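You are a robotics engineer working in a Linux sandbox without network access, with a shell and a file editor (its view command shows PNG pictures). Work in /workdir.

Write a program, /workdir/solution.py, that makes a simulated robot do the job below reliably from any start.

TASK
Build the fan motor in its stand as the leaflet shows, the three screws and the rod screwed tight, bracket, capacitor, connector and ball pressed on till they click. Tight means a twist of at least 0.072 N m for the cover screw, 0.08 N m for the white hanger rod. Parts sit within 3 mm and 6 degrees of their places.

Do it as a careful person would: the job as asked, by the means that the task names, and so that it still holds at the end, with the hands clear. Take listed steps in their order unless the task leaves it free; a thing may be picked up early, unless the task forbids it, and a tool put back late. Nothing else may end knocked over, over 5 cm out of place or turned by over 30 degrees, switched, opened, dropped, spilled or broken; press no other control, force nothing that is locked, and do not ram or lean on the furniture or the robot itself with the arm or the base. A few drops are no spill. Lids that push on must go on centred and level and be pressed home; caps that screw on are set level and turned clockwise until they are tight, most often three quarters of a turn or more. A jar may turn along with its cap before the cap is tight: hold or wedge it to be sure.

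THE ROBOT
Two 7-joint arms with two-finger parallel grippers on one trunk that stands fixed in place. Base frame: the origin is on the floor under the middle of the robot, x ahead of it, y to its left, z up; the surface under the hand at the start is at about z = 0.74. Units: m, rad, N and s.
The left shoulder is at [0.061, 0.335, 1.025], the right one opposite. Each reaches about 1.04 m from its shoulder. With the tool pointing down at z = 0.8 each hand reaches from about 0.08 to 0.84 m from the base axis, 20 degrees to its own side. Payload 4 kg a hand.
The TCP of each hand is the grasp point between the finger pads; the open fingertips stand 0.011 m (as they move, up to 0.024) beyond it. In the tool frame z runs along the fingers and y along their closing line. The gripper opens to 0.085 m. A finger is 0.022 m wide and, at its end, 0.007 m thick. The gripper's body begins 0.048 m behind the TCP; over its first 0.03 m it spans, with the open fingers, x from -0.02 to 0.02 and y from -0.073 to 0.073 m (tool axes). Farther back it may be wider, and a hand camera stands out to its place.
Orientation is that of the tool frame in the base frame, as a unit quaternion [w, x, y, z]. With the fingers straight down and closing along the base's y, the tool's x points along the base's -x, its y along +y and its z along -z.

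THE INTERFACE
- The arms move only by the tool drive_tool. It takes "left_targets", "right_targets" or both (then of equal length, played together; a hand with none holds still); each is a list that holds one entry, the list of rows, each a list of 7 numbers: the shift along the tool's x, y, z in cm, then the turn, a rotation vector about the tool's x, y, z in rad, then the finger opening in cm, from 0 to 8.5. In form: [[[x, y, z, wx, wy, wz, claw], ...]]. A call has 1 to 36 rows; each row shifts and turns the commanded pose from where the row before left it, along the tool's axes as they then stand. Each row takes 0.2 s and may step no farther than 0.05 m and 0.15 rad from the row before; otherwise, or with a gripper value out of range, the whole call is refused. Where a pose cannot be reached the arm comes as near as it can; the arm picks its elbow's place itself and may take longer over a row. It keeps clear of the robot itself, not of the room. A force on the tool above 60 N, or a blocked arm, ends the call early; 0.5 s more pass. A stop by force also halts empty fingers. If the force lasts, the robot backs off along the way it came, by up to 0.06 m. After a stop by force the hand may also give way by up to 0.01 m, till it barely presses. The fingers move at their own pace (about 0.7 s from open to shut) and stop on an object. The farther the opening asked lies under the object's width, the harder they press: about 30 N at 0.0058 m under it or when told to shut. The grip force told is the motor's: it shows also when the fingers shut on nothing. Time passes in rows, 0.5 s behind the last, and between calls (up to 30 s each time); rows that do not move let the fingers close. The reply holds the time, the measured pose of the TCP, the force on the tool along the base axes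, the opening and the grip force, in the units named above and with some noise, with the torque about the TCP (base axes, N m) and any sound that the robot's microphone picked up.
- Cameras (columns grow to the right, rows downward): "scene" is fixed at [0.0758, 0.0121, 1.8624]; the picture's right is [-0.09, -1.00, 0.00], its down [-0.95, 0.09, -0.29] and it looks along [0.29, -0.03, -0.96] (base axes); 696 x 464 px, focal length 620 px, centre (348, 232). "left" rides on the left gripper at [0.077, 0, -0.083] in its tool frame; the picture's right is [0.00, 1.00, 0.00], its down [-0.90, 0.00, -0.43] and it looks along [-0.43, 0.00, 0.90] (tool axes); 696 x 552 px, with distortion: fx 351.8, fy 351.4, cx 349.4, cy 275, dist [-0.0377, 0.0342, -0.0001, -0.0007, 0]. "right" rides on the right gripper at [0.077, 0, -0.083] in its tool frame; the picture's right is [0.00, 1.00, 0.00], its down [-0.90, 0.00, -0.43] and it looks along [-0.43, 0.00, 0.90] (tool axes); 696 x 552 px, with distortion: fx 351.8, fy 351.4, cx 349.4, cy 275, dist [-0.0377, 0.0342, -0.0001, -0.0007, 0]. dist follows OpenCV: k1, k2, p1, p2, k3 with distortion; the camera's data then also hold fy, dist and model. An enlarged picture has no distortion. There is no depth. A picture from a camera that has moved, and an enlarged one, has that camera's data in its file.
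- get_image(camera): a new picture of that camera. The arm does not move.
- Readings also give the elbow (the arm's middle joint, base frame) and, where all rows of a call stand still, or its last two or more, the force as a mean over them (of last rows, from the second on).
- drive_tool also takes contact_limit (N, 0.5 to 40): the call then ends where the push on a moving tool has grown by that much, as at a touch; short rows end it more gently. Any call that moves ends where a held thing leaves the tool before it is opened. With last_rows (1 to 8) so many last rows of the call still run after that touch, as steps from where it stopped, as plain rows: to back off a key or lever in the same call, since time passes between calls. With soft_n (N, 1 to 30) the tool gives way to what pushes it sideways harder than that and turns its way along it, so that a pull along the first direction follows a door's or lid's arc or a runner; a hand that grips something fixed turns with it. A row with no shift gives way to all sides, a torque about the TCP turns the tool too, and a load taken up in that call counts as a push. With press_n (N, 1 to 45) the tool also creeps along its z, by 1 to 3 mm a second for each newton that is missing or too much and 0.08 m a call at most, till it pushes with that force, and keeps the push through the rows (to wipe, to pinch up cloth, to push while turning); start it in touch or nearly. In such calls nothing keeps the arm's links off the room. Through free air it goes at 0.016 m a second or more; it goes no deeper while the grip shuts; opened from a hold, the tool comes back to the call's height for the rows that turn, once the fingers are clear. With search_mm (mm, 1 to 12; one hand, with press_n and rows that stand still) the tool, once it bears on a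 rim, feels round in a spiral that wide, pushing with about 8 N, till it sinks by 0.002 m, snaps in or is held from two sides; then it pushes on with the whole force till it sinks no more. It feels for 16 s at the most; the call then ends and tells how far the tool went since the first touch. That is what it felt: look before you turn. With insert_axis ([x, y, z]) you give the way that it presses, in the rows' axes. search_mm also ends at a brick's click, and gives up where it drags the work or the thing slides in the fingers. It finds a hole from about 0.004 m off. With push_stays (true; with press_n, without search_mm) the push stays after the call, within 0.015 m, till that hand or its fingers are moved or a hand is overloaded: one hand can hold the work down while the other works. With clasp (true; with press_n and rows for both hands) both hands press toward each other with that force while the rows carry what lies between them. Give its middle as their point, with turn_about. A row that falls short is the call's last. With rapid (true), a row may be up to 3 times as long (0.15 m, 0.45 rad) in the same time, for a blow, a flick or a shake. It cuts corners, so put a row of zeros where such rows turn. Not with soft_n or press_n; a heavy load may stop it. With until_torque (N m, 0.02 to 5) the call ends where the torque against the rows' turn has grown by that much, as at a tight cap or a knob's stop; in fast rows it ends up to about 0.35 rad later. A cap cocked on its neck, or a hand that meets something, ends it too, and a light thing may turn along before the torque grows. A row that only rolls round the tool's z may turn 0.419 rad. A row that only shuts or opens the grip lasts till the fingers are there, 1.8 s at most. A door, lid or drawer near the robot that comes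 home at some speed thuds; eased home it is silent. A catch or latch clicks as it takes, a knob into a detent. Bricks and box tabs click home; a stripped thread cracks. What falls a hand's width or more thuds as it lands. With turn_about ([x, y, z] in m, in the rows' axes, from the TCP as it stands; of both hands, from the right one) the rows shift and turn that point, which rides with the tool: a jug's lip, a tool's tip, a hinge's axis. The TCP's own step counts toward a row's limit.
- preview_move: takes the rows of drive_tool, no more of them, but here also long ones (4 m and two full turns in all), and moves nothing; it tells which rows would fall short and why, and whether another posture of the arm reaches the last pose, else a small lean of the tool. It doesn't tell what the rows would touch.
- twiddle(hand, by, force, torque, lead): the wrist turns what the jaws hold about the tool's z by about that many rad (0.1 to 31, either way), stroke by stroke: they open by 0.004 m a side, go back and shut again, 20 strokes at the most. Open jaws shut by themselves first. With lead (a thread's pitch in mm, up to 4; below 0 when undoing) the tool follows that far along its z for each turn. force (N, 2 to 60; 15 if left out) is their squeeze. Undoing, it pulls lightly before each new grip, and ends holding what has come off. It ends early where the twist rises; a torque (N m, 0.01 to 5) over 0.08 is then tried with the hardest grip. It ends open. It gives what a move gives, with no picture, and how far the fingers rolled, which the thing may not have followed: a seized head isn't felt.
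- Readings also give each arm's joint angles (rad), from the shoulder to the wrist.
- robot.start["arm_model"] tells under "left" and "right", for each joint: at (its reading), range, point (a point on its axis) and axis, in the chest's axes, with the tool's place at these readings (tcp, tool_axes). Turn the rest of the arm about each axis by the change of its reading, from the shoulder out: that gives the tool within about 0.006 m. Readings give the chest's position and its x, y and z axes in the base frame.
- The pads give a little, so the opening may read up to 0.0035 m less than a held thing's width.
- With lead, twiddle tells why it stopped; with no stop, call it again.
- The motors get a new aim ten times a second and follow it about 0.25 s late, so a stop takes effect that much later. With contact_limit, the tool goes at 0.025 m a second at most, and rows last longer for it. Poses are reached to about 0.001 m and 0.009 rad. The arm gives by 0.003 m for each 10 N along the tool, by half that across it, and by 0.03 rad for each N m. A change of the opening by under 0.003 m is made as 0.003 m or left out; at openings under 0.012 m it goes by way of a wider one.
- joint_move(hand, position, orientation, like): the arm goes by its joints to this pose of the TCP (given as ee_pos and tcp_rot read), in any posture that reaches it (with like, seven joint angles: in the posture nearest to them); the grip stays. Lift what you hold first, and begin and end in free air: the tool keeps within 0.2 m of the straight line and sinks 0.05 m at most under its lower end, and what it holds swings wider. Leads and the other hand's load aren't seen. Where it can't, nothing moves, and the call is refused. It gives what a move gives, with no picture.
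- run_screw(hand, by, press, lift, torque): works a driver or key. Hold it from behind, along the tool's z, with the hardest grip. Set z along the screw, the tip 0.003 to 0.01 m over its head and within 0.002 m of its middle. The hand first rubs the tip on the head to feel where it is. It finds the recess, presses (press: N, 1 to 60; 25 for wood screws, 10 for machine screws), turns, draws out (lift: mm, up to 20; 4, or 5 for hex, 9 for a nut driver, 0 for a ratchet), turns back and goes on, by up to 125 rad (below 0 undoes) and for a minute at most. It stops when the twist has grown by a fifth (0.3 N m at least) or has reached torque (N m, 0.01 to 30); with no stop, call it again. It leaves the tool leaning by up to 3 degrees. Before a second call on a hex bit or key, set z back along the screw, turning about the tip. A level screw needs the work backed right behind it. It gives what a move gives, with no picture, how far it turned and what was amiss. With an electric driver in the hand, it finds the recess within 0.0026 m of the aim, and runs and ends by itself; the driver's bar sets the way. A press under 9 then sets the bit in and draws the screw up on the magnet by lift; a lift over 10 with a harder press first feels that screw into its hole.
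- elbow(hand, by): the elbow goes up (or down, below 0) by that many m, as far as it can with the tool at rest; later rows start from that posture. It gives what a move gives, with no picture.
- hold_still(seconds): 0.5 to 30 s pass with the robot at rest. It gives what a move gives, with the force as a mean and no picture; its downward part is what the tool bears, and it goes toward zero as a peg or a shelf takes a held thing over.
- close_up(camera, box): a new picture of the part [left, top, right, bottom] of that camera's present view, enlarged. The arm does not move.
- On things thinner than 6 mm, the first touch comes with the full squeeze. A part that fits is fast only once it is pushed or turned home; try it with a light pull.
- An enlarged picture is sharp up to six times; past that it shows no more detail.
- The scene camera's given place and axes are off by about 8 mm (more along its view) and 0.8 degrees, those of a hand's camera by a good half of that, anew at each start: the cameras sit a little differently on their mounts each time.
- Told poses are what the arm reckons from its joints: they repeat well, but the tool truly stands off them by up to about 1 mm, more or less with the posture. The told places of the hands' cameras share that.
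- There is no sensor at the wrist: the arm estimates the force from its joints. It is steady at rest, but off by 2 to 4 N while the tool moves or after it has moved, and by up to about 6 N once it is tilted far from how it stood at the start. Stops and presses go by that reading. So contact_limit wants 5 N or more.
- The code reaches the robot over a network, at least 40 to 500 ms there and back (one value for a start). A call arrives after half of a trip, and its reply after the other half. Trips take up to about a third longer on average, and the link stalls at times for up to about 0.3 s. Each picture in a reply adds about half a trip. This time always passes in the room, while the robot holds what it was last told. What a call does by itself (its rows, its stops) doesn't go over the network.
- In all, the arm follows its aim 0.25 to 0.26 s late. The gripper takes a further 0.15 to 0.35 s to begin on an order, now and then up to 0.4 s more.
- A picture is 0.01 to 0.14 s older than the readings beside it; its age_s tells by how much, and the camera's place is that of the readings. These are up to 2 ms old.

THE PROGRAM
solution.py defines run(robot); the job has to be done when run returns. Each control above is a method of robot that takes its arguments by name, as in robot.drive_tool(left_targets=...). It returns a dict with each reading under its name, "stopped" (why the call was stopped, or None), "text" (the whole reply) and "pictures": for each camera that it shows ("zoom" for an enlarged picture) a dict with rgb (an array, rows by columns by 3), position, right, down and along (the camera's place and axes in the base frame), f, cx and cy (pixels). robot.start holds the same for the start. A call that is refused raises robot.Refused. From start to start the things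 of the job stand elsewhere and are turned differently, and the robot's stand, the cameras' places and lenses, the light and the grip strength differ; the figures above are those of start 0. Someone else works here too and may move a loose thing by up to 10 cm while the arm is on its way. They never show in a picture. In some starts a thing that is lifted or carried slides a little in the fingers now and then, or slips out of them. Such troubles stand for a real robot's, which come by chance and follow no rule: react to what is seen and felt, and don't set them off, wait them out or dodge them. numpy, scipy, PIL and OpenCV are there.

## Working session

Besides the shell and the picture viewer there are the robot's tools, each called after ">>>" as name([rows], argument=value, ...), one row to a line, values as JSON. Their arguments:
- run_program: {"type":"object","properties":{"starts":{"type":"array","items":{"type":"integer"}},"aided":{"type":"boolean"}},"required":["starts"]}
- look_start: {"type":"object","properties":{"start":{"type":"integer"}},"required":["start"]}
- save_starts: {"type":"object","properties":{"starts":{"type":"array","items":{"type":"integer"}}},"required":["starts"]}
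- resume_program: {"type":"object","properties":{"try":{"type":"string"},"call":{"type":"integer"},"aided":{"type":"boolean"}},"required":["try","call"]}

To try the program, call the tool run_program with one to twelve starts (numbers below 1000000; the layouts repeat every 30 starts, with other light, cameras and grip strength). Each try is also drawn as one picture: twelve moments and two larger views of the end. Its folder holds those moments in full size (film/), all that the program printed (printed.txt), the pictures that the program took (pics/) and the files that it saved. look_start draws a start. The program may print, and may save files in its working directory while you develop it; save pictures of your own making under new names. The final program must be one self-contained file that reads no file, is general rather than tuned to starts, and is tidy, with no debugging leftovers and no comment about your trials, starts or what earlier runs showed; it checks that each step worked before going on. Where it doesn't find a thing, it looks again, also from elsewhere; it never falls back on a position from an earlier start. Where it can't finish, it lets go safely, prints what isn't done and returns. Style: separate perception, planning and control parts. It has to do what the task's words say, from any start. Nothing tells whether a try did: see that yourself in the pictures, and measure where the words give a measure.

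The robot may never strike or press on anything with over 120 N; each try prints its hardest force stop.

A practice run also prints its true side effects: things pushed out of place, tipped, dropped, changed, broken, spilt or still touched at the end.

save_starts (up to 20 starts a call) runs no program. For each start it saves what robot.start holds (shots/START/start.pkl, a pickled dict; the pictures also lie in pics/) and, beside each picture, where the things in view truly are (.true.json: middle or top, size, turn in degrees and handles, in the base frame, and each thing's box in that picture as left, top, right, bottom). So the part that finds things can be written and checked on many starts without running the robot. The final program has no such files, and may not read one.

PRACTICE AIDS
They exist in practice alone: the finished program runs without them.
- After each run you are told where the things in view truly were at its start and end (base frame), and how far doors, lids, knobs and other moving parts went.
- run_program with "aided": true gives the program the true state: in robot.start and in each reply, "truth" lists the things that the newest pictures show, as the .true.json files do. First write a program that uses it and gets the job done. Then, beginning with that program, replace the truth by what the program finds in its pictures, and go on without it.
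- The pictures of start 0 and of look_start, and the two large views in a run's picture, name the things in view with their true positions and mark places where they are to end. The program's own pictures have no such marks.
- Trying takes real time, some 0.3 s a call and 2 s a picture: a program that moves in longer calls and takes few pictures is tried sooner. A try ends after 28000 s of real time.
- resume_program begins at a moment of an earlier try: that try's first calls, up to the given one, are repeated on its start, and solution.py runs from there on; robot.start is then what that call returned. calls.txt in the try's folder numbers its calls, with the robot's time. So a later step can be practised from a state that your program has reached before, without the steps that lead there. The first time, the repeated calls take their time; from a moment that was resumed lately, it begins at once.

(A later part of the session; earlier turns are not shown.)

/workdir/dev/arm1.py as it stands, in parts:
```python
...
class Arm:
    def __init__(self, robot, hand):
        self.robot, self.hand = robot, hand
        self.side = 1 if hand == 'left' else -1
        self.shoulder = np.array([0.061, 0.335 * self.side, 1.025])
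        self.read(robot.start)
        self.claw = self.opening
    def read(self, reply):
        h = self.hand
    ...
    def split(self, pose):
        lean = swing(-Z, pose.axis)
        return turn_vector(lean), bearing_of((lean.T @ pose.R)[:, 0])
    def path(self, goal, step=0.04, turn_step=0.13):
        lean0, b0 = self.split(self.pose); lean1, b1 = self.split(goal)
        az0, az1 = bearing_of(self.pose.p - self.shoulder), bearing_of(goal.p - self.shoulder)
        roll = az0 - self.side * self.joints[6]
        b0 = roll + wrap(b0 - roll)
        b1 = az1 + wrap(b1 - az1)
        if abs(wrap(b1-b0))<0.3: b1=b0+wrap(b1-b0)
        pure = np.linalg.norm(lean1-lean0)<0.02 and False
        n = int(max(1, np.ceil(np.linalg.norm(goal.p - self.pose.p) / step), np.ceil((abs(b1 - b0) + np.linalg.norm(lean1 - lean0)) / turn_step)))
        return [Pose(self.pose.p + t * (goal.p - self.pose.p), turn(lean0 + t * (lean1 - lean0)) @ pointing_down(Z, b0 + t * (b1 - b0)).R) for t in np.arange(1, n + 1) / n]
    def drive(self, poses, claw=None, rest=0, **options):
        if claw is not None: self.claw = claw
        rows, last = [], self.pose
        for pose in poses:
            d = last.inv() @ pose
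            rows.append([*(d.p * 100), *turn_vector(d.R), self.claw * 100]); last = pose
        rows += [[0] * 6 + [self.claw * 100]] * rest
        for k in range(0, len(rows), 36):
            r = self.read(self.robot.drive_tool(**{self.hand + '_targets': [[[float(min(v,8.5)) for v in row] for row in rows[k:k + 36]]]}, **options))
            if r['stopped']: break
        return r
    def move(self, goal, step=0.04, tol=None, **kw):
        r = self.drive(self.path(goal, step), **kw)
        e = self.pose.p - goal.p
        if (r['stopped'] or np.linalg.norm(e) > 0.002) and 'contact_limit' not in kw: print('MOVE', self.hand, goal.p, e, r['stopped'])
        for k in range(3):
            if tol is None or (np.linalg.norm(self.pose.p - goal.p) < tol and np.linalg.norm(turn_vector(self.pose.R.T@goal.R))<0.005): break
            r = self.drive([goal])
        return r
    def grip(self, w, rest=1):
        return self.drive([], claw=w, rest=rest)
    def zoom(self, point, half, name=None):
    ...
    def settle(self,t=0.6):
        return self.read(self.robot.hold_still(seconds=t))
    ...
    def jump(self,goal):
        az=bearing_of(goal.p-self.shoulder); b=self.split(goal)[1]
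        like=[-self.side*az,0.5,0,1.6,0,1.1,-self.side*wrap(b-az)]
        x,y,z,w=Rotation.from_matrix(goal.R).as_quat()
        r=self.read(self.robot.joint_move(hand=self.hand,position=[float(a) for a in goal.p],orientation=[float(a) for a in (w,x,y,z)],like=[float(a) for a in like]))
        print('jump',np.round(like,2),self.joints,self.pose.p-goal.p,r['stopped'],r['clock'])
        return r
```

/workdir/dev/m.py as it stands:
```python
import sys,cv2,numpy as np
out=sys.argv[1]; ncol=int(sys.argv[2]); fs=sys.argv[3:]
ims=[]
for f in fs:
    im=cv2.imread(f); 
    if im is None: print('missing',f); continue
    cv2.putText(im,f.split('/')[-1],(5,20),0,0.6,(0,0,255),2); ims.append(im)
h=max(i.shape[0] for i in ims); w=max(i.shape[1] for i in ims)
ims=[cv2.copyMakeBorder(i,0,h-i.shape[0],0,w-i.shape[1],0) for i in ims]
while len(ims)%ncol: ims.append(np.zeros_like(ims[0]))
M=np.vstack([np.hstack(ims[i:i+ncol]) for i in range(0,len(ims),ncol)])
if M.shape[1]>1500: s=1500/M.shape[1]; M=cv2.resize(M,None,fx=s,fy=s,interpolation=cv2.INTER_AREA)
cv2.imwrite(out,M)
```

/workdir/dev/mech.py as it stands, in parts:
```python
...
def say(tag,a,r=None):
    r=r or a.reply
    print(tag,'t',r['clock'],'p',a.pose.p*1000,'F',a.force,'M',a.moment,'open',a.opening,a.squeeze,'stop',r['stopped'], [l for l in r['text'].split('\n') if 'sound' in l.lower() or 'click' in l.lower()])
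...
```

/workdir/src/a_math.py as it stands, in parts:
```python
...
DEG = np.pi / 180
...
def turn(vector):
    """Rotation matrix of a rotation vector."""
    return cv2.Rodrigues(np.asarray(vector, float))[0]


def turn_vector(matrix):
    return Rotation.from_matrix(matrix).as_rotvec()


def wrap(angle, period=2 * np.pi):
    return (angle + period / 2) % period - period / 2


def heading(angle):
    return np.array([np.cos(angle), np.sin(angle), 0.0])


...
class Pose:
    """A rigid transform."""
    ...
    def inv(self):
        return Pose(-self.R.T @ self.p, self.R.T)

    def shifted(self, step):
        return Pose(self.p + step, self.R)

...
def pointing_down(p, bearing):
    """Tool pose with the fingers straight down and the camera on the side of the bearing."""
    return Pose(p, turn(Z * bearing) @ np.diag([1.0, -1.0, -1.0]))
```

>>> resume_program(try="012_start0", call=237, aided=true)

```text
start 0: the program ran to its end; ended at 541 s after 76 calls; force stops 0; side effects: none; picture: runs/013_start0/film.png
truly, at the start (base frame, m): ball bearing middle [0.338, 0.163, 0.753], turned -90.0 degrees; rotor ring middle [0.403, 0.383, 0.755], turned -90.0 degrees; wound stator middle [0.634, 0.405, 0.792], turned 64.0 degrees; brass spacer middle [0.338, 0.298, 0.753], turned -90.0 degrees; ball bearing middle [0.338, 0.233, 0.753], turned -90.0 degrees; upper motor cover middle [0.517, 0.218, 0.766], turned -90.0 degrees; black collar middle [0.339, -0.338, 0.757], turned 119.0 degrees; white bell cover middle [0.563, -0.178, 0.783], turned -90.0 degrees; cover screw middle [0.401, -0.124, 0.752], turned 44.0 degrees; cover screw middle [0.338, -0.183, 0.758], turned -90.0 degrees; cover screw middle [0.324, -0.245, 0.752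], turned 39.0 degrees; clip bracket middle [0.463, -0.168, 0.755], turned -90.0 degrees; black box capacitor middle [0.463, -0.248, 0.761], turned -90.0 degrees; blue connector middle [0.514, -0.264, 0.757], turned -25.0 degrees; white hanger rod middle [0.578, -0.283, 0.807], turned -90.0 degrees; black hanger ball middle [0.596, -0.419, 0.759], turned -119.0 degrees
truly, at the end (base frame, m): wound stator middle [0.468, 0.008, 0.812], turned 64.0 degrees; ball bearing middle [0.468, 0.008, 0.808], turned -90.0 degrees; upper motor cover middle [0.478, 0.008, 0.799], turned -90.0 degrees; black collar middle [0.339, -0.338, 0.757], turned 119.0 degrees; white bell cover middle [0.563, -0.178, 0.783], turned -90.0 degrees; cover screw middle [0.4, -0.124, 0.751], turned 101.0 degrees; cover screw middle [0.429, -0.06, 0.787], turned 2.0 degrees; cover screw middle [0.324, -0.246, 0.751], turned -18.0 degrees; clip bracket middle [0.463, -0.168, 0.755], turned -90.0 degrees; black box capacitor middle [0.463, -0.248, 0.761], turned -90.0 degrees; blue connector middle [0.514, -0.264, 0.757], turned -25.0 degrees; white hanger rod middle [0.578, -0.283, 0.807], turned -90.0 degrees; black hanger ball middle [0.596, -0.419, 0.759], turned -119.0 degrees; lower motor cover middle [0.477, 0.007, 0.766], turned -90.0 degrees; motor stand middle [0.468, 0.007, 0.759], turned -90.0 degrees; yellow screwdriver middle [0.396, -0.252, 0.768], turned 90.0 degrees
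'clock: 507.1', "right joints allow a turn about the tool's z of: [5.411, -2.793]"]
8 0.84 [-0.07 -0.07 -0.11] [-3.2 -0.9 -5.7] -0.134 0.0088
['clock: 508.9', "right joints allow a turn about the tool's z of: [5.236, -2.793]"]
9 0.785 [-0.05  0.01 -0.03] [-2.1 -1.4 -5.8] -0.047 0.0088
['clock: 510.6', "right joints allow a turn about the tool's z of: [5.236, -2.967]"]
10 0.749 [ 0.25 -0.02 -0.06] [-0.8 -3.1 -6.3] -0.072 0.0088
['clock: 512.4', "right joints allow a turn about the tool's z of: [5.236, -2.967]"]
11 0.686 [-0.09 -0.1  -0.1 ] [-0.3 -2.2 -6.4] -0.104 0.0088
['clock: 514.1', "right joints allow a turn about the tool's z of: [5.236, -2.967]"]
12 0.64 [-0.13 -0.22 -0.04] [-1.3 -1.7 -6.8] -0.05 0.0088
['clock: 516.5', "right joints allow a turn about the tool's z of: [5.061, -2.967]"]
13 0.591 [-0.08 -0.18 -0.1 ] [-2.4  0.  -6.4] -0.116 0.0088
['clock: 518.3', "right joints allow a turn about the tool's z of: [5.061, -3.142]"]
14 0.541 [-0.13 -0.23 -0.1 ] [-0.3  2.1 -6.1] -0.103 0.0088
['clock: 520.0', "right joints allow a turn about the tool's z of: [5.061, -3.142]"]
15 0.495 [-0.17 -0.08 -0.18] [-1.4  1.4 -5.2] -0.19 0.0088
['clock: 521.8', "right joints allow a turn about the tool's z of: [4.887, -3.142]"]
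16 0.432 [-0.1  -0.09 -0.12] [-0.6  1.4 -6.1] -0.125 0.0088
['clock: 523.5', "right joints allow a turn about the tool's z of: [4.887, -3.316]"]
17 0.395 [-0.02 -0.13 -0.01] [ 0.4  4.2 -7. ] -0.009 0.0088
['clock: 525.3', "right joints allow a turn about the tool's z of: [4.887, -3.316]"]
18 0.345 [ 0.03 -0.17  0.02] [-0.2  3.3 -6.2] 0.014 0.0088
['clock: 527.8', "right joints allow a turn about the tool's z of: [4.887, -3.316]"]
19 0.29 [-0.14 -0.19 -0.07] [-0.7  1.8 -7. ] -0.078 0.0088
['clock: 529.6', "right joints allow a turn about the tool's z of: [4.712, -3.491]"]
20 0.237 [-0.14 -0.03 -0.09] [-0.2  1.4 -5.2] -0.095 0.0088
['clock: 531.3', "right joints allow a turn about the tool's z of: [4.712, -3.491]"]
21 0.197 [-0.19  0.04 -0.09] [ 0.6  1.5 -6.2] -0.09 0.0088
['clock: 533.1', "right joints allow a turn about the tool's z of: [4.712, -3.491]"]
22 0.134 [-0.1   0.1  -0.09] [ 0.5  0.9 -5.1] -0.089 0.0088
['clock: 534.9', "right joints allow a turn about the tool's z of: [4.538, -3.491]"]
23 0.093 [-0.18  0.28 -0.12] [ 0.2 -1.1 -5. ] -0.116 0.0088
['clock: 536.6', "right joints allow a turn about the tool's z of: [4.538, -3.665]"]
open t 540.0 p [426.7 -66.7 816. ] F [ 0.9  0.6 -0.1] M [ 0.06  0.07 -0.11] open 0.0157 0.1 stop None []
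```

```bash
cd /workdir; cut -c1-230 runs/013_start0/printed.txt | grep -v "^\['clock: [0-9.]*'\]"; ls runs/013_start0
```

```text
stroke 0 t 380.8 p [435.1 -64.2 818.6] F [-1.  -0.4 -1.8] M [-0.02 -0.15 -0.01] open 0.0091 29.7 stop stopped in row 2 (right hand): the torque grew by the amount asked; the commanded pose is now the measured one []
   err [ -0.4543  -0.3864 818.5964]
ang 1.568554139179584
  rest t 383.0 p [435.1 -64.2 818.6] F [-0.8  0.2 -1.5] M [ 0.01 -0.15 -0.02] open 0.0091 29.8 stop None []
stroke 1 t 388.5 p [435.6 -64.9 817.4] F [ 0.6  0.9 -0.4] M [-0.19  0.13  0.01] open 0.0091 29.8 stop stopped in row 2 (right hand): the torque grew by the amount asked; the commanded pose is now the measured one []
   err [  0.1435  -0.9232 817.4269]
ang 1.5413672091582473
  rest t 390.1 p [435.6 -64.9 817.4] F [ 0.9  1.5 -0.4] M [-0.17  0.1   0.02] open 0.0091 29.9 stop None []
stroke 2 t 399.8 p [423.  -57.1 817.5] F [ 0.5 -2.3 -0.8] M [ 0.07 -0.2  -0.11] open 0.0091 30.3 stop None []
   err [ -0.4475  -0.3167 817.5208]
stroke 3 t 411.4 p [422.7 -56.8 816.6] F [ 0.2 -1.8 -2.3] M [-0.08 -0.13 -0.01] open 0.0091 30.2 stop None []
   err [ -0.7544  -0.0284 816.627 ]
stroke 4 t 424.4 p [423.2 -56.9 816.1] F [-0.9 -3.3 -0.3] M [ 0.03 -0.11 -0.08] open 0.0091 29.8 stop None []
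   err [ -0.2543  -0.1284 816.1208]
stroke 5 t 436.9 p [423.2 -57.2 815.9] F [ 0.4 -3.9  0. ] M [ 0.01 -0.05 -0.07] open 0.0091 29.7 stop None []
   err [ -0.2457  -0.4136 815.8974]
stroke 6 t 449.1 p [422.6 -56.5 815.4] F [-4.1 -2.2  1. ] M [ 0.05 -0.18  0.02] open 0.0091 30.0 stop None []
   err [ -0.8544   0.2715 815.3876]
stroke 7 t 456.9 p [435.2 -63.8 815.9] F [0.  0.9 1.6] M [-0.01 -0.05  0.13] open 0.0091 29.7 stop stopped in row 1 (right hand): the torque grew by the amount asked; the commanded pose is now the measured one []
   err [ -0.3524   0.0166 815.862 ]
ang 1.5680340299683717
  rest t 458.6 p [435.1 -63.8 815.9] F [-0.2  0.8  1.2] M [ 0.   -0.06  0.14] open 0.0091 29.4 stop None []
stroke 8 t 468.7 p [423.  -56.7 816.2] F [-0.2 -2.2  2.7] M [ 0.02 -0.14 -0.1 ] open 0.0091 30.2 stop None []
   err [ -0.4476   0.0835 816.2416]
stroke 9 t 481.4 p [423.4 -57.1 815.9] F [-0.8 -3.9  3. ] M [ 0.03 -0.12 -0.13] open 0.0091 29.9 stop None []
   err [ -0.0836  -0.3781 815.9172]
stroke 10 t 490.4 p [433.4 -65.  815.6] F [ 1.   1.9 -0.3] M [-0.02 -0.01 -0.03] open 0.0091 29.3 stop stopped in row 4 (right hand): the torque grew by the amount asked; the commanded pose is now the measured one []
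   err [ -0.9581   0.3397 815.6203]
ang 1.2906538075122826
  rest t 492.0 p [433.4 -65.  815.6] F [ 1.   2.  -0.9] M [-0.01  0.   -0.04] open 0.0091 29.9 stop None []
0 1.239 [ 0.04  0.08 -0.08] [-2.3  0.6 -2.6] -0.089 0.0091
['clock: 494.4', "right joints allow a turn about the tool's z of: [5.76, -2.443]"]
1 1.19 [-0.01 -0.05  0.06] [-3.8  1.8 -2.8] 0.046 0.0091
['clock: 496.1', "right joints allow a turn about the tool's z of: [5.585, -2.443]"]
2 1.138 [-0.17 -0.12  0.04] [-4.9  1.2 -4.9] 0.015 0.0088
['clock: 497.9', "right joints allow a turn about the tool's z of: [5.585, -2.443]"]
3 1.097 [-0.08  0.01  0.08] [-4.1  0.  -5.1] 0.055 0.0088
['clock: 499.6', "right joints allow a turn about the tool's z of: [5.585, -2.618]"]
4 1.036 [-0.19 -0.18  0.07] [-4.3  0.7 -6.5] 0.045 0.0088
['clock: 501.3', "right joints allow a turn about the tool's z of: [5.411, -2.618]"]
5 0.993 [-0.13 -0.08 -0.05] [-4.6 -0.4 -5.2] -0.081 0.0088
['clock: 503.1', "right joints allow a turn about the tool's z of: [5.411, -2.618]"]
6 0.939 [-0.22 -0.01 -0.03] [-3.1  0.3 -5.7] -0.049 0.0088
['clock: 505.4', "right joints allow a turn about the tool's z of: [5.411, -2.793]"]
7 0.892 [-0.08 -0.02 -0.01] [-4.3 -2.5 -4.2] -0.045 0.0088
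['clock: 507.1', "right joints allow a turn about the tool's z of: [5.411, -2.793]"]
8 0.84 [-0.07 -0.07 -0.11] [-3.2 -0.9 -5.7] -0.134 0.0088
['clock: 508.9', "right joints allow a turn about the tool's z of: [5.236, -2.793]"]
9 0.785 [-0.05  0.01 -0.03] [-2.1 -1.4 -5.8] -0.047 0.0088
['clock: 510.6', "right joints allow a turn about the tool's z of: [5.236, -2.967]"]
10 0.749 [ 0.25 -0.02 -0.06] [-0.8 -3.1 -6.3] -0.072 0.0088
['clock: 512.4', "right joints allow a turn about the tool's z of: [5.236, -2.967]"]
11 0.686 [-0.09 -0.1  -0.1 ] [-0.3 -2.2 -6.4] -0.104 0.0088
['clock: 514.1', "right joints allow a turn about the tool's z of: [5.236, -2.967]"]
12 0.64 [-0.13 -0.22 -0.04] [-1.3 -1.7 -6.8] -0.05 0.0088
['clock: 516.5', "right joints allow a turn about the tool's z of: [5.061, -2.967]"]
13 0.591 [-0.08 -0.18 -0.1 ] [-2.4  0.  -6.4] -0.116 0.0088
['clock: 518.3', "right joints allow a turn about the tool's z of: [5.061, -3.142]"]
14 0.541 [-0.13 -0.23 -0.1 ] [-0.3  2.1 -6.1] -0.103 0.0088
['clock: 520.0', "right joints allow a turn about the tool's z of: [5.061, -3.142]"]
15 0.495 [-0.17 -0.08 -0.18] [-1.4  1.4 -5.2] -0.19 0.0088
['clock: 521.8', "right joints allow a turn about the tool's z of: [4.887, -3.142]"]
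16 0.432 [-0.1  -0.09 -0.12] [-0.6  1.4 -6.1] -0.125 0.0088
['clock: 523.5', "right joints allow a turn about the tool's z of: [4.887, -3.316]"]
17 0.395 [-0.02 -0.13 -0.01] [ 0.4  4.2 -7. ] -0.009 0.0088
['clock: 525.3', "right joints allow a turn about the tool's z of: [4.887, -3.316]"]
18 0.345 [ 0.03 -0.17  0.02] [-0.2  3.3 -6.2] 0.014 0.0088
['clock: 527.8', "right joints allow a turn about the tool's z of: [4.887, -3.316]"]
19 0.29 [-0.14 -0.19 -0.07] [-0.7  1.8 -7. ] -0.078 0.0088
['clock: 529.6', "right joints allow a turn about the tool's z of: [4.712, -3.491]"]
20 0.237 [-0.14 -0.03 -0.09] [-0.2  1.4 -5.2] -0.095 0.0088
['clock: 531.3', "right joints allow a turn about the tool's z of: [4.712, -3.491]"]
21 0.197 [-0.19  0.04 -0.09] [ 0.6  1.5 -6.2] -0.09 0.0088
['clock: 533.1', "right joints allow a turn about the tool's z of: [4.712, -3.491]"]
22 0.134 [-0.1   0.1  -0.09] [ 0.5  0.9 -5.1] -0.089 0.0088
['clock: 534.9', "right joints allow a turn about the tool's z of: [4.538, -3.491]"]
23 0.093 [-0.18  0.28 -0.12] [ 0.2 -1.1 -5. ] -0.116 0.0088
['clock: 536.6', "right joints allow a turn about the tool's z of: [4.538, -3.665]"]
open t 540.0 p [426.7 -66.7 816. ] F [ 0.9  0.6 -0.1] M [ 0.06  0.07 -0.11] open 0.0157 0.1 stop None []
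calls.txt
end.pkl
end.png
film
film.png
pics
printed.txt
s0.pkl
s0.png
s3.pkl
s3.png
s6.pkl
s6.png
s9.pkl
s9.png
solution.py
stop0.pkl
stop0.png
stop1.pkl
stop1.png
stop10.pkl
stop10.png
stop7.pkl
stop7.png
t11.pkl
t11.png
t17.pkl
t17.png
t23.pkl
t23.png
t5.pkl
t5.png
```

```bash
cd /workdir; python3 dev/m.py pics/a.png 4 runs/013_start0/{s0,s3,s6,s9,stop10,t5,t23,end}.png; tail -3 runs/013_start0/calls.txt
```

```text
311 537.0 s close_up
312 540.0 s drive_tool
313 540.5 s close_up
```

View /workdir/pics/a.png

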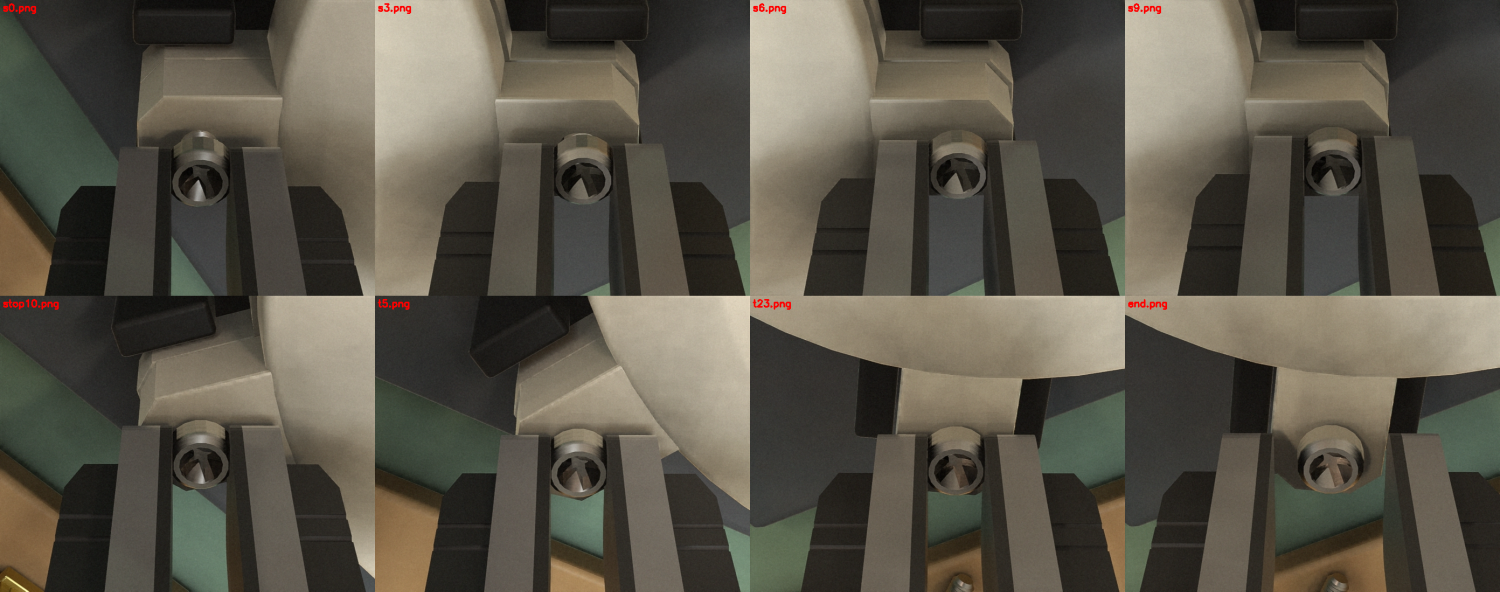

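```bash
cd /workdir; cat src/a_math.py dev/arm1.py dev/mech.py > solution.py; cat >> solution.py <<'EOF'
def txt(r): return [l for l in r['text'].split('\n') if not l.startswith(('left','right','chest','clock'))]
def run(robot):
    L=Arm(robot,'left'); R=Arm(robot,'right')
    R.settle(); R.claw=0.016
    a=-120*DEG
    e=np.array([0.4293,-0.0605,0])
    b=a+np.pi; d=0.007
    def at(ang,tip):
        return pointing_down(e-d*heading(b+ang)+Z*(tip+0.0238),b+ang)
    def arc(a0,a1,z0,z1,step):
        n=int(np.ceil(abs(a1-a0)/step)); return [at(a0+(a1-a0)*t,z0+(z1-z0)*t) for t in np.arange(1,n+1)/n]
    def rows(poses,claw):
        out=[];last=R.pose
        for p in poses:
            q=last.inv()@p; out.append([*map(float,q.p*100),*map(float,turn_vector(q.R)),claw*100]); last=p
        return out
    H=np.pi/2; ang=wrap(R.split(R.pose)[1]-b); zz=0.7922
    for k in range(5):
        R.read(robot.drive_tool(right_targets=[[[0]*6+[1.6]]+rows(arc(ang,H,R.pose.p[2]-0.0238,zz,0.4),0.016)],rapid=True))
        R.claw=0.016
        R.drive([at(H,zz)])
        R.grip(0,1); R.zoom(e+Z*0.795,0.012,'s%d_0'%k)
        for j in range(6):
            a0=H-j*H/3
            r=R.read(robot.drive_tool(right_targets=[rows(arc(a0,a0-H/3,zz,zz,0.14),0)+[[0]*7]*2])); print(k,j,round(wrap(R.split(R.pose)[1]-b),3),R.moment,R.force,round(R.moment[2]+np.cross(R.pose.p-e,R.force)[2],3),R.opening,R.pose.p[2],txt(r))
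            if j%2: R.zoom(e+Z*0.795,0.012,'s%d_%d'%(k,j))
        ang=-H
    R.grip(0.016,3); say('open',R); R.zoom(e+Z*0.795,0.02,'end')
EOF
```

```text
(no output)
```

>>> resume_program(try="013_start0", call=313, aided=true)

```text
start 0: the program ran to its end; ended at 662 s after 68 calls; force stops 0; side effects: cf upper is still touched; picture: runs/014_start0/film.png
truly, at the start (base frame, m): ball bearing middle [0.338, 0.163, 0.753], turned -90.0 degrees; rotor ring middle [0.403, 0.383, 0.755], turned -90.0 degrees; wound stator middle [0.634, 0.405, 0.792], turned 64.0 degrees; brass spacer middle [0.338, 0.298, 0.753], turned -90.0 degrees; ball bearing middle [0.338, 0.233, 0.753], turned -90.0 degrees; upper motor cover middle [0.517, 0.218, 0.766], turned -90.0 degrees; black collar middle [0.339, -0.338, 0.757], turned 119.0 degrees; white bell cover middle [0.563, -0.178, 0.783], turned -90.0 degrees; cover screw middle [0.401, -0.124, 0.752], turned 44.0 degrees; cover screw middle [0.338, -0.183, 0.758], turned -90.0 degrees; cover screw middle [0.324, -0.245, 0.752], turned 39.0 degrees; clip bracket middle [0.463, -0.168, 0.755], turned -90.0 degrees; black box capacitor middle [0.463, -0.248, 0.761], turned -90.0 degrees; blue connector middle [0.514, -0.264, 0.757], turned -25.0 degrees; white hanger rod middle [0.578, -0.283, 0.807], turned -90.0 degrees; black hanger ball middle [0.596, -0.419, 0.759], turned -119.0 degrees
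truly, at the end (base frame, m): wound stator middle [0.468, 0.007, 0.812], turned 64.0 degrees; ball bearing middle [0.468, 0.007, 0.808], turned -90.0 degrees; upper motor cover middle [0.478, 0.008, 0.799], turned -90.0 degrees; black collar middle [0.339, -0.338, 0.757], turned 119.0 degrees; white bell cover middle [0.563, -0.178, 0.783], turned -90.0 degrees; cover screw middle [0.4, -0.124, 0.751], turned 101.0 degrees; cover screw middle [0.429, -0.06, 0.786], turned 34.0 degrees; cover screw middle [0.324, -0.246, 0.751], turned -18.0 degrees; clip bracket middle [0.463, -0.168, 0.755], turned -90.0 degrees; black box capacitor middle [0.463, -0.248, 0.761], turned -90.0 degrees; blue connector middle [0.514, -0.264, 0.757], turned -25.0 degrees; black hanger ball middle [0.596, -0.419, 0.759], turned -119.0 degrees; lower motor cover middle [0.477, 0.007, 0.766], turned -90.0 degrees; motor stand middle [0.468, 0.007, 0.759], turned -90.0 degrees; yellow screwdriver middle [0.396, -0.252, 0.768], turned 90.0 degrees; hanger parts board middle [0.463, -0.283, 0.752], turned -90.0 degrees
0 0 1.047 [ 0.14 -0.04 -0.05] [-0.9 -6.1  0.7] -0.078 0.0088 0.8158 []
0 1 0.521 [ 0.06 -0.06 -0.03] [-2.4 -6.8  1.4] -0.046 0.0088 0.8159 []
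0 2 -0.002 [-0.1  -0.01 -0.15] [-3.4 -6.7  2.8] -0.143 0.0088 0.816 []
0 3 -0.523 [ 0.03 -0.08 -0.19] [-4.8 -7.   0.3] -0.159 0.0083 0.8157 []
0 4 -1.049 [-0.2  -0.08 -0.17] [-6.3 -7.9  0.6] -0.105 0.0088 0.8155 []
0 5 -1.565 [-0.31  0.17 -0.21] [-8.5 -6.9  1.4] -0.13 0.0088 0.8157 []
1 0 1.047 [-0.18  0.05  0.01] [-2.4 -2.   0.7] -0.011 0.0088 0.8154 []
1 1 0.524 [-0.04 -0.06 -0.05] [ 0.5 -1.9 -0.7] -0.047 0.0088 0.8152 []
1 2 -0.002 [-0.18 -0.1  -0.16] [ 0.8 -2.1 -4.6] -0.149 0.0088 0.8157 []
1 3 -0.53 [-0.03 -0.15 -0.11] [ 0.8 -2.4 -2.9] -0.092 0.0088 0.8155 []
1 4 -1.041 [-0.25 -0.25 -0.1 ] [ 0.5 -2.4 -3.2] -0.083 0.0088 0.8157 []
1 5 -1.573 [-0.25 -0.08 -0.17] [-1.1 -1.5 -4.9] -0.158 0.0088 0.8156 []
2 0 1.052 [-0.16 -0.08 -0.01] [ 2.2 -1.2  3.6] 0.001 0.0088 0.8161 []
2 1 0.525 [-0.21  0.25 -0.15] [ 1.5 -4.6  4.7] -0.135 0.0088 0.8158 []
2 2 0.002 [-0.31 -0.21 -0.02] [-3.1 -5.2  3.5] -0.018 0.0088 0.816 []
2 3 -0.53 [ 0.06  0.   -0.15] [-4.4 -7.7  4. ] -0.111 0.0088 0.8157 []
2 4 -1.047 [-0.41 -0.08 -0.18] [-6.  -4.8  3.3] -0.141 0.0088 0.8157 []
2 5 -1.563 [-0.02  0.13 -0.23] [-7.7 -6.1  3. ] -0.159 0.0088 0.8158 []
3 0 1.045 [-0.04  0.    0.06] [ 3.6 -0.3 17.3] 0.081 0.0 0.8192 []
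3 1 0.524 [ 0.21 -0.22 -0.17] [ 3.4 -5.6 21.8] -0.146 0.0 0.8184 []
3 2 0.0 [-0.02 -0.26 -0.04] [ 3.7 -9.4 27.2] 0.022 0.0 0.8183 []
3 3 -0.53 [-0.31 -0.24 -0.29] [  0.6 -13.6  33.4] -0.197 0.0 0.8184 []
3 4 -1.047 [-0.45 -0.4  -0.22] [ -3.5 -18.9  40.4] -0.07 0.0 0.8182 []
3 5 -1.569 [-0.54 -0.32 -0.31] [ -7.  -21.   45.8] -0.125 0.0 0.8181 []
4 0 1.052 [ 0.3  -0.01  0.02] [-2.2  5.2  5.1] 0.036 0.0088 0.8134 []
4 1 0.524 [-0.04  0.12 -0.11] [-0.4 10.1  0.3] -0.112 0.0088 0.8146 []
4 2 -0.004 [ 0.16  0.11 -0.07] [-1.2  6.8  1.4] -0.1 0.0088 0.8159 []
4 3 -0.525 [ 0.24 -0.06 -0.04] [-3.8  1.1  1.9] -0.068 0.0088 0.8156 []
4 4 -1.051 [ 0.21 -0.19 -0.14] [-2.9 -1.7  3.3] -0.135 0.0088 0.8153 []
4 5 -1.573 [-0.04 -0.19 -0.13] [-1.  -3.3  0.5] -0.112 0.0088 0.8155 []
open t 661.2 p [424.8 -57.2 816.1] F [-0.3 -1.4  1.3] M [-0.04 -0.24 -0.18] open 0.016 0.1 stop None []
```

```bash
cd /workdir; for f in runs/014_start0/s?_?.png; do python3 -c "
import cv2,sys
im=cv2.imread('$f'); cv2.imwrite('/tmp/'+'$f'.split('/')[-1],im[100:450,180:540])"; done; python3 dev/m.py pics/a.png 4 /tmp/s?_?.png
```

```text
(no output)
```

View /workdir/pics/a.png

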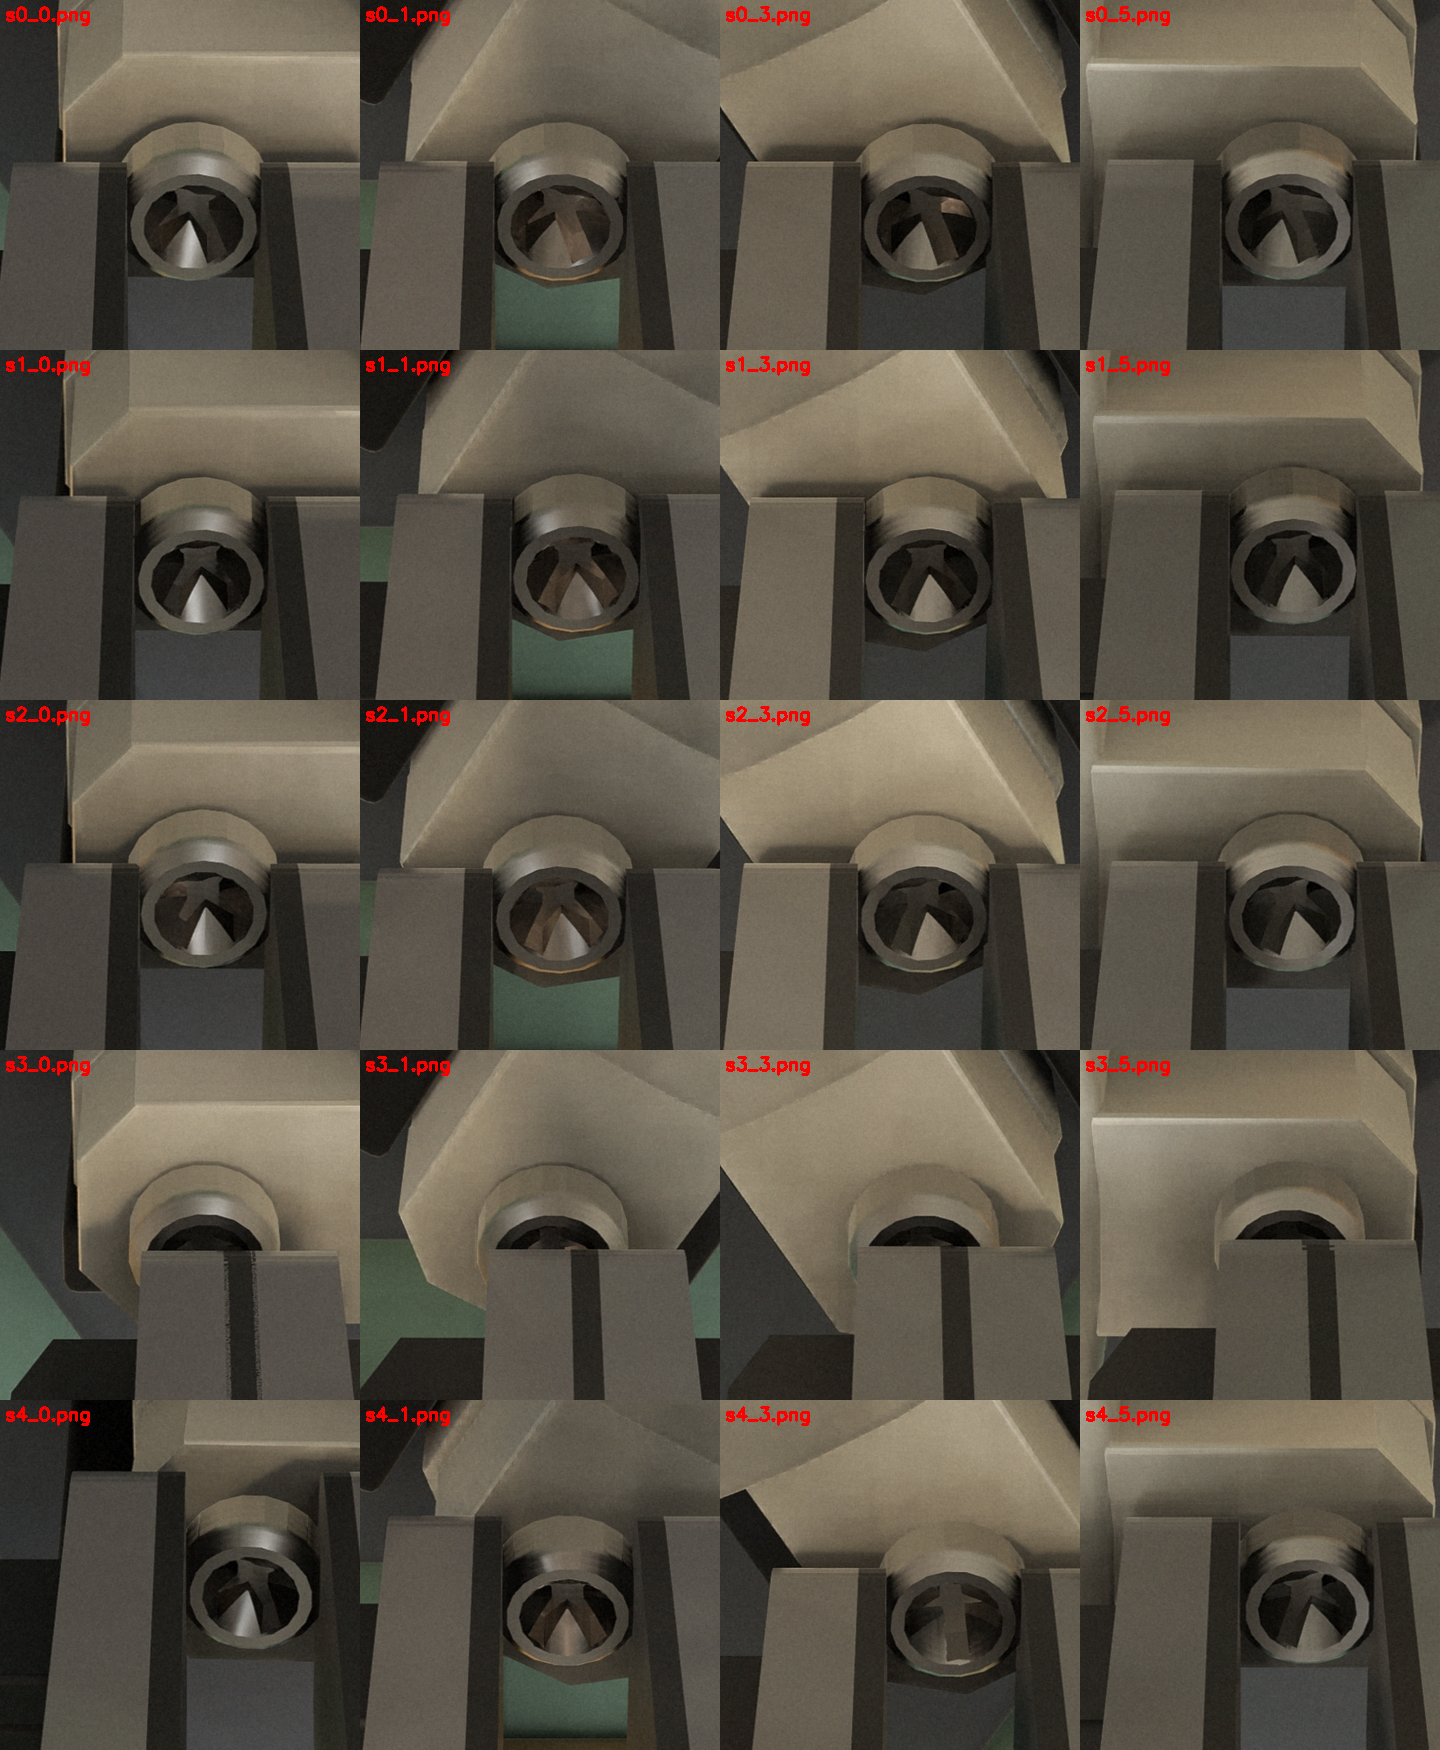

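```bash
cd /workdir; python3 - <<'EOF'
s=open('dev/arm1.py').read()
s=s.replace("        self.claw = self.opening\n    def read","        self.claw = self.opening; self.aim=self.pose\n    def read")
s=s.replace("rows, last = [], self.pose","rows, last = [], self.aim")
s=s.replace("            if r['stopped']: break\n        return r","            if r['stopped']: break\n        self.aim=self.pose if (r['stopped'] or 'press_n' in options) else last\n        return r")
s=s.replace("            r = self.drive([goal])\n","            r = self.drive([Pose(self.aim.p+goal.p-self.pose.p,goal.R)])\n")
s=s.replace("        print('jump'","        self.aim=goal\n        print('jump'")
s=s.replace("lean0, b0 = self.split(self.pose)","lean0, b0 = self.split(self.aim)").replace("Pose(self.pose.p + t * (goal.p - self.pose.p)","Pose(self.aim.p + t * (goal.p - self.aim.p)")
open('dev/arm2.py','w').write(s)
EOF
cat src/a_math.py dev/arm2.py dev/mech.py > solution.py; cat >> solution.py <<'EOF'
def txt(r): return [l for l in r['text'].split('\n') if not l.startswith(('left','right','chest','clock'))]
def run(robot):
    L=Arm(robot,'left'); R=Arm(robot,'right')
    R.settle(); R.claw=0.016; R.aim=R.pose; L.read(R.reply); L.aim=L.pose
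    p0=L.pose.p
    for d in (X,Y,Z):
        out=[]
        for k in range(8):
            L.drive([L.aim.shifted(d*0.0003*(1 if k<5 else -1))]); out.append(np.round((L.pose.p-p0)*1000,1).tolist())
        print('steps',d,out); p0=L.pose.p
    a=-120*DEG
    e=np.array([0.4293,-0.0605,0])
    b=a+np.pi
    def at(ang,tip,d=0.007):
        return pointing_down(e-d*heading(b+ang)+Z*(tip+0.0235),b+ang)
    def arc(a0,a1,z0,z1,step):
        n=int(np.ceil(abs(a1-a0)/step)); return [at(a0+(a1-a0)*t,z0+(z1-z0)*t) for t in np.arange(1,n+1)/n]
    def log(tag): print(tag,round(wrap(R.split(R.pose)[1]-b),3),R.moment,R.force,round(R.moment[2]+np.cross(R.pose.p-e,R.force)[2],3),R.opening,R.pose.p[2],txt(R.reply))
    H=np.pi/2; ang=wrap(R.split(R.pose)[1]-b); zz=0.7915
    for k in range(5):
        R.grip(0.016); R.drive(arc(ang,H,0.794,0.794,0.4),rapid=True)
        R.drive([at(H,zz)]); log('low')
        R.grip(0,1); log('shut'); R.zoom(e+Z*0.795,0.012,'s%d_0'%k)
        R.drive(arc(H,-H,zz,zz,0.14)); log('turned'); R.zoom(e+Z*0.795,0.012,'s%d_1'%k)
        ang=-H
    R.grip(0.016); log('open'); R.drive(arc(ang,0.2,0.794,0.794,0.4),rapid=True)
    R.drive([at(0.2,zz,0.002)]); log('low')
    def roll(t): return R.aim@Pose(R=turn(Z*t))
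    for claw in (0.016,0.0,0.016,0.0):
        R.grip(0.016); R.drive([roll(-0.1)]); R.drive([roll(0.1)]); R.grip(claw,3); log('claw %g'%claw); R.zoom(e+Z*0.795,0.012,'r%g_0'%claw)
        for k in range(4):
            R.drive([roll(0.1)]); log('  roll')
        R.zoom(e+Z*0.795,0.012,'r%g_1'%claw)
        R.grip(0.016,3); log('  open'); R.drive([roll(-0.4)])
    for tq in (0.07,0.12):
        r=R.read(robot.twiddle(hand='right',by=0.4,force=30,torque=tq,lead=1.0)); log('twiddle'); R.aim=R.pose
        R.drive([at(0.2,0.794,0.002)],rapid=True); R.drive([at(0.2,zz,0.002)])
EOF
```

```text
(no output)
```

>>> resume_program(try="013_start0", call=313, aided=true)

```text
start 0: the program crashed; ended at 644 s after 62 calls; force stops 0; side effects: none; picture: runs/015_start0/film.png
truly, at the start (base frame, m): ball bearing middle [0.338, 0.163, 0.753], turned -90.0 degrees; rotor ring middle [0.403, 0.383, 0.755], turned -90.0 degrees; wound stator middle [0.634, 0.405, 0.792], turned 64.0 degrees; brass spacer middle [0.338, 0.298, 0.753], turned -90.0 degrees; ball bearing middle [0.338, 0.233, 0.753], turned -90.0 degrees; upper motor cover middle [0.517, 0.218, 0.766], turned -90.0 degrees; black collar middle [0.339, -0.338, 0.757], turned 119.0 degrees; white bell cover middle [0.563, -0.178, 0.783], turned -90.0 degrees; cover screw middle [0.401, -0.124, 0.752], turned 44.0 degrees; cover screw middle [0.338, -0.183, 0.758], turned -90.0 degrees; cover screw middle [0.324, -0.245, 0.752], turned 39.0 degrees; clip bracket middle [0.463, -0.168, 0.755], turned -90.0 degrees; black box capacitor middle [0.463, -0.248, 0.761], turned -90.0 degrees; blue connector middle [0.514, -0.264, 0.757], turned -25.0 degrees; white hanger rod middle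 [0.578, -0.283, 0.807], turned -90.0 degrees; black hanger ball middle [0.596, -0.419, 0.759], turned -119.0 degrees
truly, at the end (base frame, m): wound stator middle [0.468, 0.008, 0.812], turned 64.0 degrees; ball bearing middle [0.468, 0.008, 0.808], turned -90.0 degrees; upper motor cover middle [0.478, 0.009, 0.799], turned -90.0 degrees; black collar middle [0.339, -0.338, 0.757], turned 119.0 degrees; white bell cover middle [0.563, -0.178, 0.783], turned -90.0 degrees; cover screw middle [0.4, -0.124, 0.751], turned 101.0 degrees; cover screw middle [0.429, -0.059, 0.786], turned 29.0 degrees; cover screw middle [0.324, -0.246, 0.751], turned -18.0 degrees; clip bracket middle [0.463, -0.168, 0.755], turned -90.0 degrees; black box capacitor middle [0.463, -0.248, 0.761], turned -90.0 degrees; blue connector middle [0.514, -0.264, 0.757], turned -25.0 degrees; white hanger rod middle [0.578, -0.283, 0.807], turned -90.0 degrees; black hanger ball middle [0.596, -0.419, 0.759], turned -119.0 degrees; lower motor cover middle [0.477, 0.008, 0.766], turned -90.0 degrees; motor stand middle [0.468, 0.007, 0.759], turned -90.0 degrees; yellow screwdriver middle [0.396, -0.252, 0.768], turned 90.0 degrees
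 2.1, -0.1], [-0.9, 2.0, -0.1], [-1.1, 1.1, 0.0], [-1.1, 1.1, 0.0]]
steps [0. 0. 1.] [[0.0, 0.0, 0.0], [0.0, 0.0, 0.0], [0.1, 0.1, 1.1], [0.1, 0.1, 1.0], [0.1, 0.1, 1.0], [0.1, 0.1, 1.0], [0.1, 0.1, 1.0], [0.1, 0.1, 1.0]]
low 1.566 [-0.04 -0.29 -0.09] [-1.6  0.9 -1.1] -0.09 0.0157 0.8173 []
shut 1.569 [-0.04 -0.14 -0.08] [-1.7 -2.2 -0.5] -0.101 0.0088 0.817 []
turned -1.577 [-0.01  0.08 -0.12] [ 1.7 -3.6  1.1] -0.104 0.0088 0.8166 []
low 1.566 [-0.14 -0.18 -0.03] [-0.8  1.4  0.3] -0.024 0.0157 0.8171 []
shut 1.566 [-0.27 -0.06  0.03] [-2.  -0.4  0.6] 0.021 0.0088 0.8171 []
turned -1.584 [-0.36 -0.13 -0.08] [ 2.3 -2.  -0.4] -0.075 0.0088 0.8168 []
low 1.564 [-0.05 -0.13 -0.1 ] [-0.4  0.8 -0.3] -0.097 0.0157 0.8171 []
shut 1.566 [-0.12 -0.1  -0.11] [-2.  -0.9  0.4] -0.121 0.0088 0.817 []
turned -1.584 [-0.3  -0.17 -0.21] [ 0.9 -3.8  0.3] -0.192 0.0088 0.8167 []
low 1.56 [-0.17 -0.02 -0.05] [-0.1  1.4  1.2] -0.043 0.0157 0.8171 []
shut 1.562 [-0.22 -0.06 -0.06] [-2.2 -0.9  2.2] -0.07 0.0088 0.8169 []
turned -1.584 [-0.08 -0.22 -0.07] [-0.2  0.6  2.8] -0.073 0.0 0.8189 []
low 1.562 [-0.23  0.08 -0.15] [ 1.   1.8 -0.2] -0.141 0.016 0.8172 []
shut 1.562 [-0.22 -0.12 -0.07] [-0.4  1.1  2.6] -0.065 0.0 0.819 []
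turned 1.252 [-0.26  0.06 -0.07] [-0.1  1.7  1.7] -0.064 0.0 0.8189 ['stopped in row 3 (right hand): the held thing left the tool; the commanded pose is now the measured one']
open 1.252 [-0.25  0.1  -0.01] [0.2 1.4 0.5] -0.005 0.016 0.8189 []
Traceback (most recent call last):
  File "solution.py", line 226, in run
    R.grip(0.016); log('open'); R.drive(arc(ang,0.2,0.794,0.794,0.4),rapid=True)
                                ~~~~~~~^^^^^^^^^^^^^^^^^^^^^^^^^^^^^^^^^^^^^^^^^
  File "solution.py", line 137, in drive
    r = self.read(self.robot.drive_tool(**{self.hand + '_targets': [[[float(min(v,8.5)) for v in row] for row in rows[k:k + 36]]]}, **options))
                  ~~~~~~~~~~~~~~~~~~~~~^^^^^^^^^^^^^^^^^^^^^^^^^^^^^^^^^^^^^^^^^^^^^^^^^^^^^^^^^^^^^^^^^^^^^^^^^^^^^^^^^^^^^^^^^^^^^^^^^^^^^^^
Refused: row 1 steps farther than a row can; nothing moved
```

```bash
cd /workdir; head -24 runs/015_start0/printed.txt | cut -c1-250; rm /tmp/s?_?.png; for f in runs/015_start0/[sr]*_?.png; do python3 -c "
import cv2,sys
im=cv2.imread('$f'); cv2.imwrite('/tmp/'+'$f'.split('/')[-1],im[150:450,200:520])"; done; python3 dev/m.py pics/a.png 6 /tmp/s?_?.png /tmp/r0_?.png
```

```text
steps [1. 0. 0.] [[0.0, 0.0, 0.0], [0.0, 0.0, 0.0], [1.2, -0.4, -0.1], [1.2, -0.3, 0.0], [1.2, -0.4, -0.1], [1.2, -0.4, -0.1], [1.2, -0.3, 0.0], [1.2, -0.3, 0.0]]
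steps [0. 1. 0.] [[0.0, 0.0, 0.0], [-0.9, 1.2, 0.0], [-0.9, 1.1, -0.1], [-0.9, 1.1, 0.0], [-0.9, 2.1, -0.1], [-0.9, 2.0, -0.1], [-1.1, 1.1, 0.0], [-1.1, 1.1, 0.0]]
steps [0. 0. 1.] [[0.0, 0.0, 0.0], [0.0, 0.0, 0.0], [0.1, 0.1, 1.1], [0.1, 0.1, 1.0], [0.1, 0.1, 1.0], [0.1, 0.1, 1.0], [0.1, 0.1, 1.0], [0.1, 0.1, 1.0]]
low 1.566 [-0.04 -0.29 -0.09] [-1.6  0.9 -1.1] -0.09 0.0157 0.8173 []
shut 1.569 [-0.04 -0.14 -0.08] [-1.7 -2.2 -0.5] -0.101 0.0088 0.817 []
turned -1.577 [-0.01  0.08 -0.12] [ 1.7 -3.6  1.1] -0.104 0.0088 0.8166 []
low 1.566 [-0.14 -0.18 -0.03] [-0.8  1.4  0.3] -0.024 0.0157 0.8171 []
shut 1.566 [-0.27 -0.06  0.03] [-2.  -0.4  0.6] 0.021 0.0088 0.8171 []
turned -1.584 [-0.36 -0.13 -0.08] [ 2.3 -2.  -0.4] -0.075 0.0088 0.8168 []
low 1.564 [-0.05 -0.13 -0.1 ] [-0.4  0.8 -0.3] -0.097 0.0157 0.8171 []
shut 1.566 [-0.12 -0.1  -0.11] [-2.  -0.9  0.4] -0.121 0.0088 0.817 []
turned -1.584 [-0.3  -0.17 -0.21] [ 0.9 -3.8  0.3] -0.192 0.0088 0.8167 []
low 1.56 [-0.17 -0.02 -0.05] [-0.1  1.4  1.2] -0.043 0.0157 0.8171 []
shut 1.562 [-0.22 -0.06 -0.06] [-2.2 -0.9  2.2] -0.07 0.0088 0.8169 []
turned -1.584 [-0.08 -0.22 -0.07] [-0.2  0.6  2.8] -0.073 0.0 0.8189 []
low 1.562 [-0.23  0.08 -0.15] [ 1.   1.8 -0.2] -0.141 0.016 0.8172 []
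shut 1.562 [-0.22 -0.12 -0.07] [-0.4  1.1  2.6] -0.065 0.0 0.819 []
turned 1.252 [-0.26  0.06 -0.07] [-0.1  1.7  1.7] -0.064 0.0 0.8189 ['stopped in row 3 (right hand): the held thing left the tool; the commanded pose is now the measured one']
open 1.252 [-0.25  0.1  -0.01] [0.2 1.4 0.5] -0.005 0.016 0.8189 []
Traceback (most recent call last):
missing /tmp/r0_?.png[ WARN:0@0.026] global loadsave.cpp:275 findDecoder imread_('/tmp/r0_?.png'): can't open/read file: check file path/integrity
```

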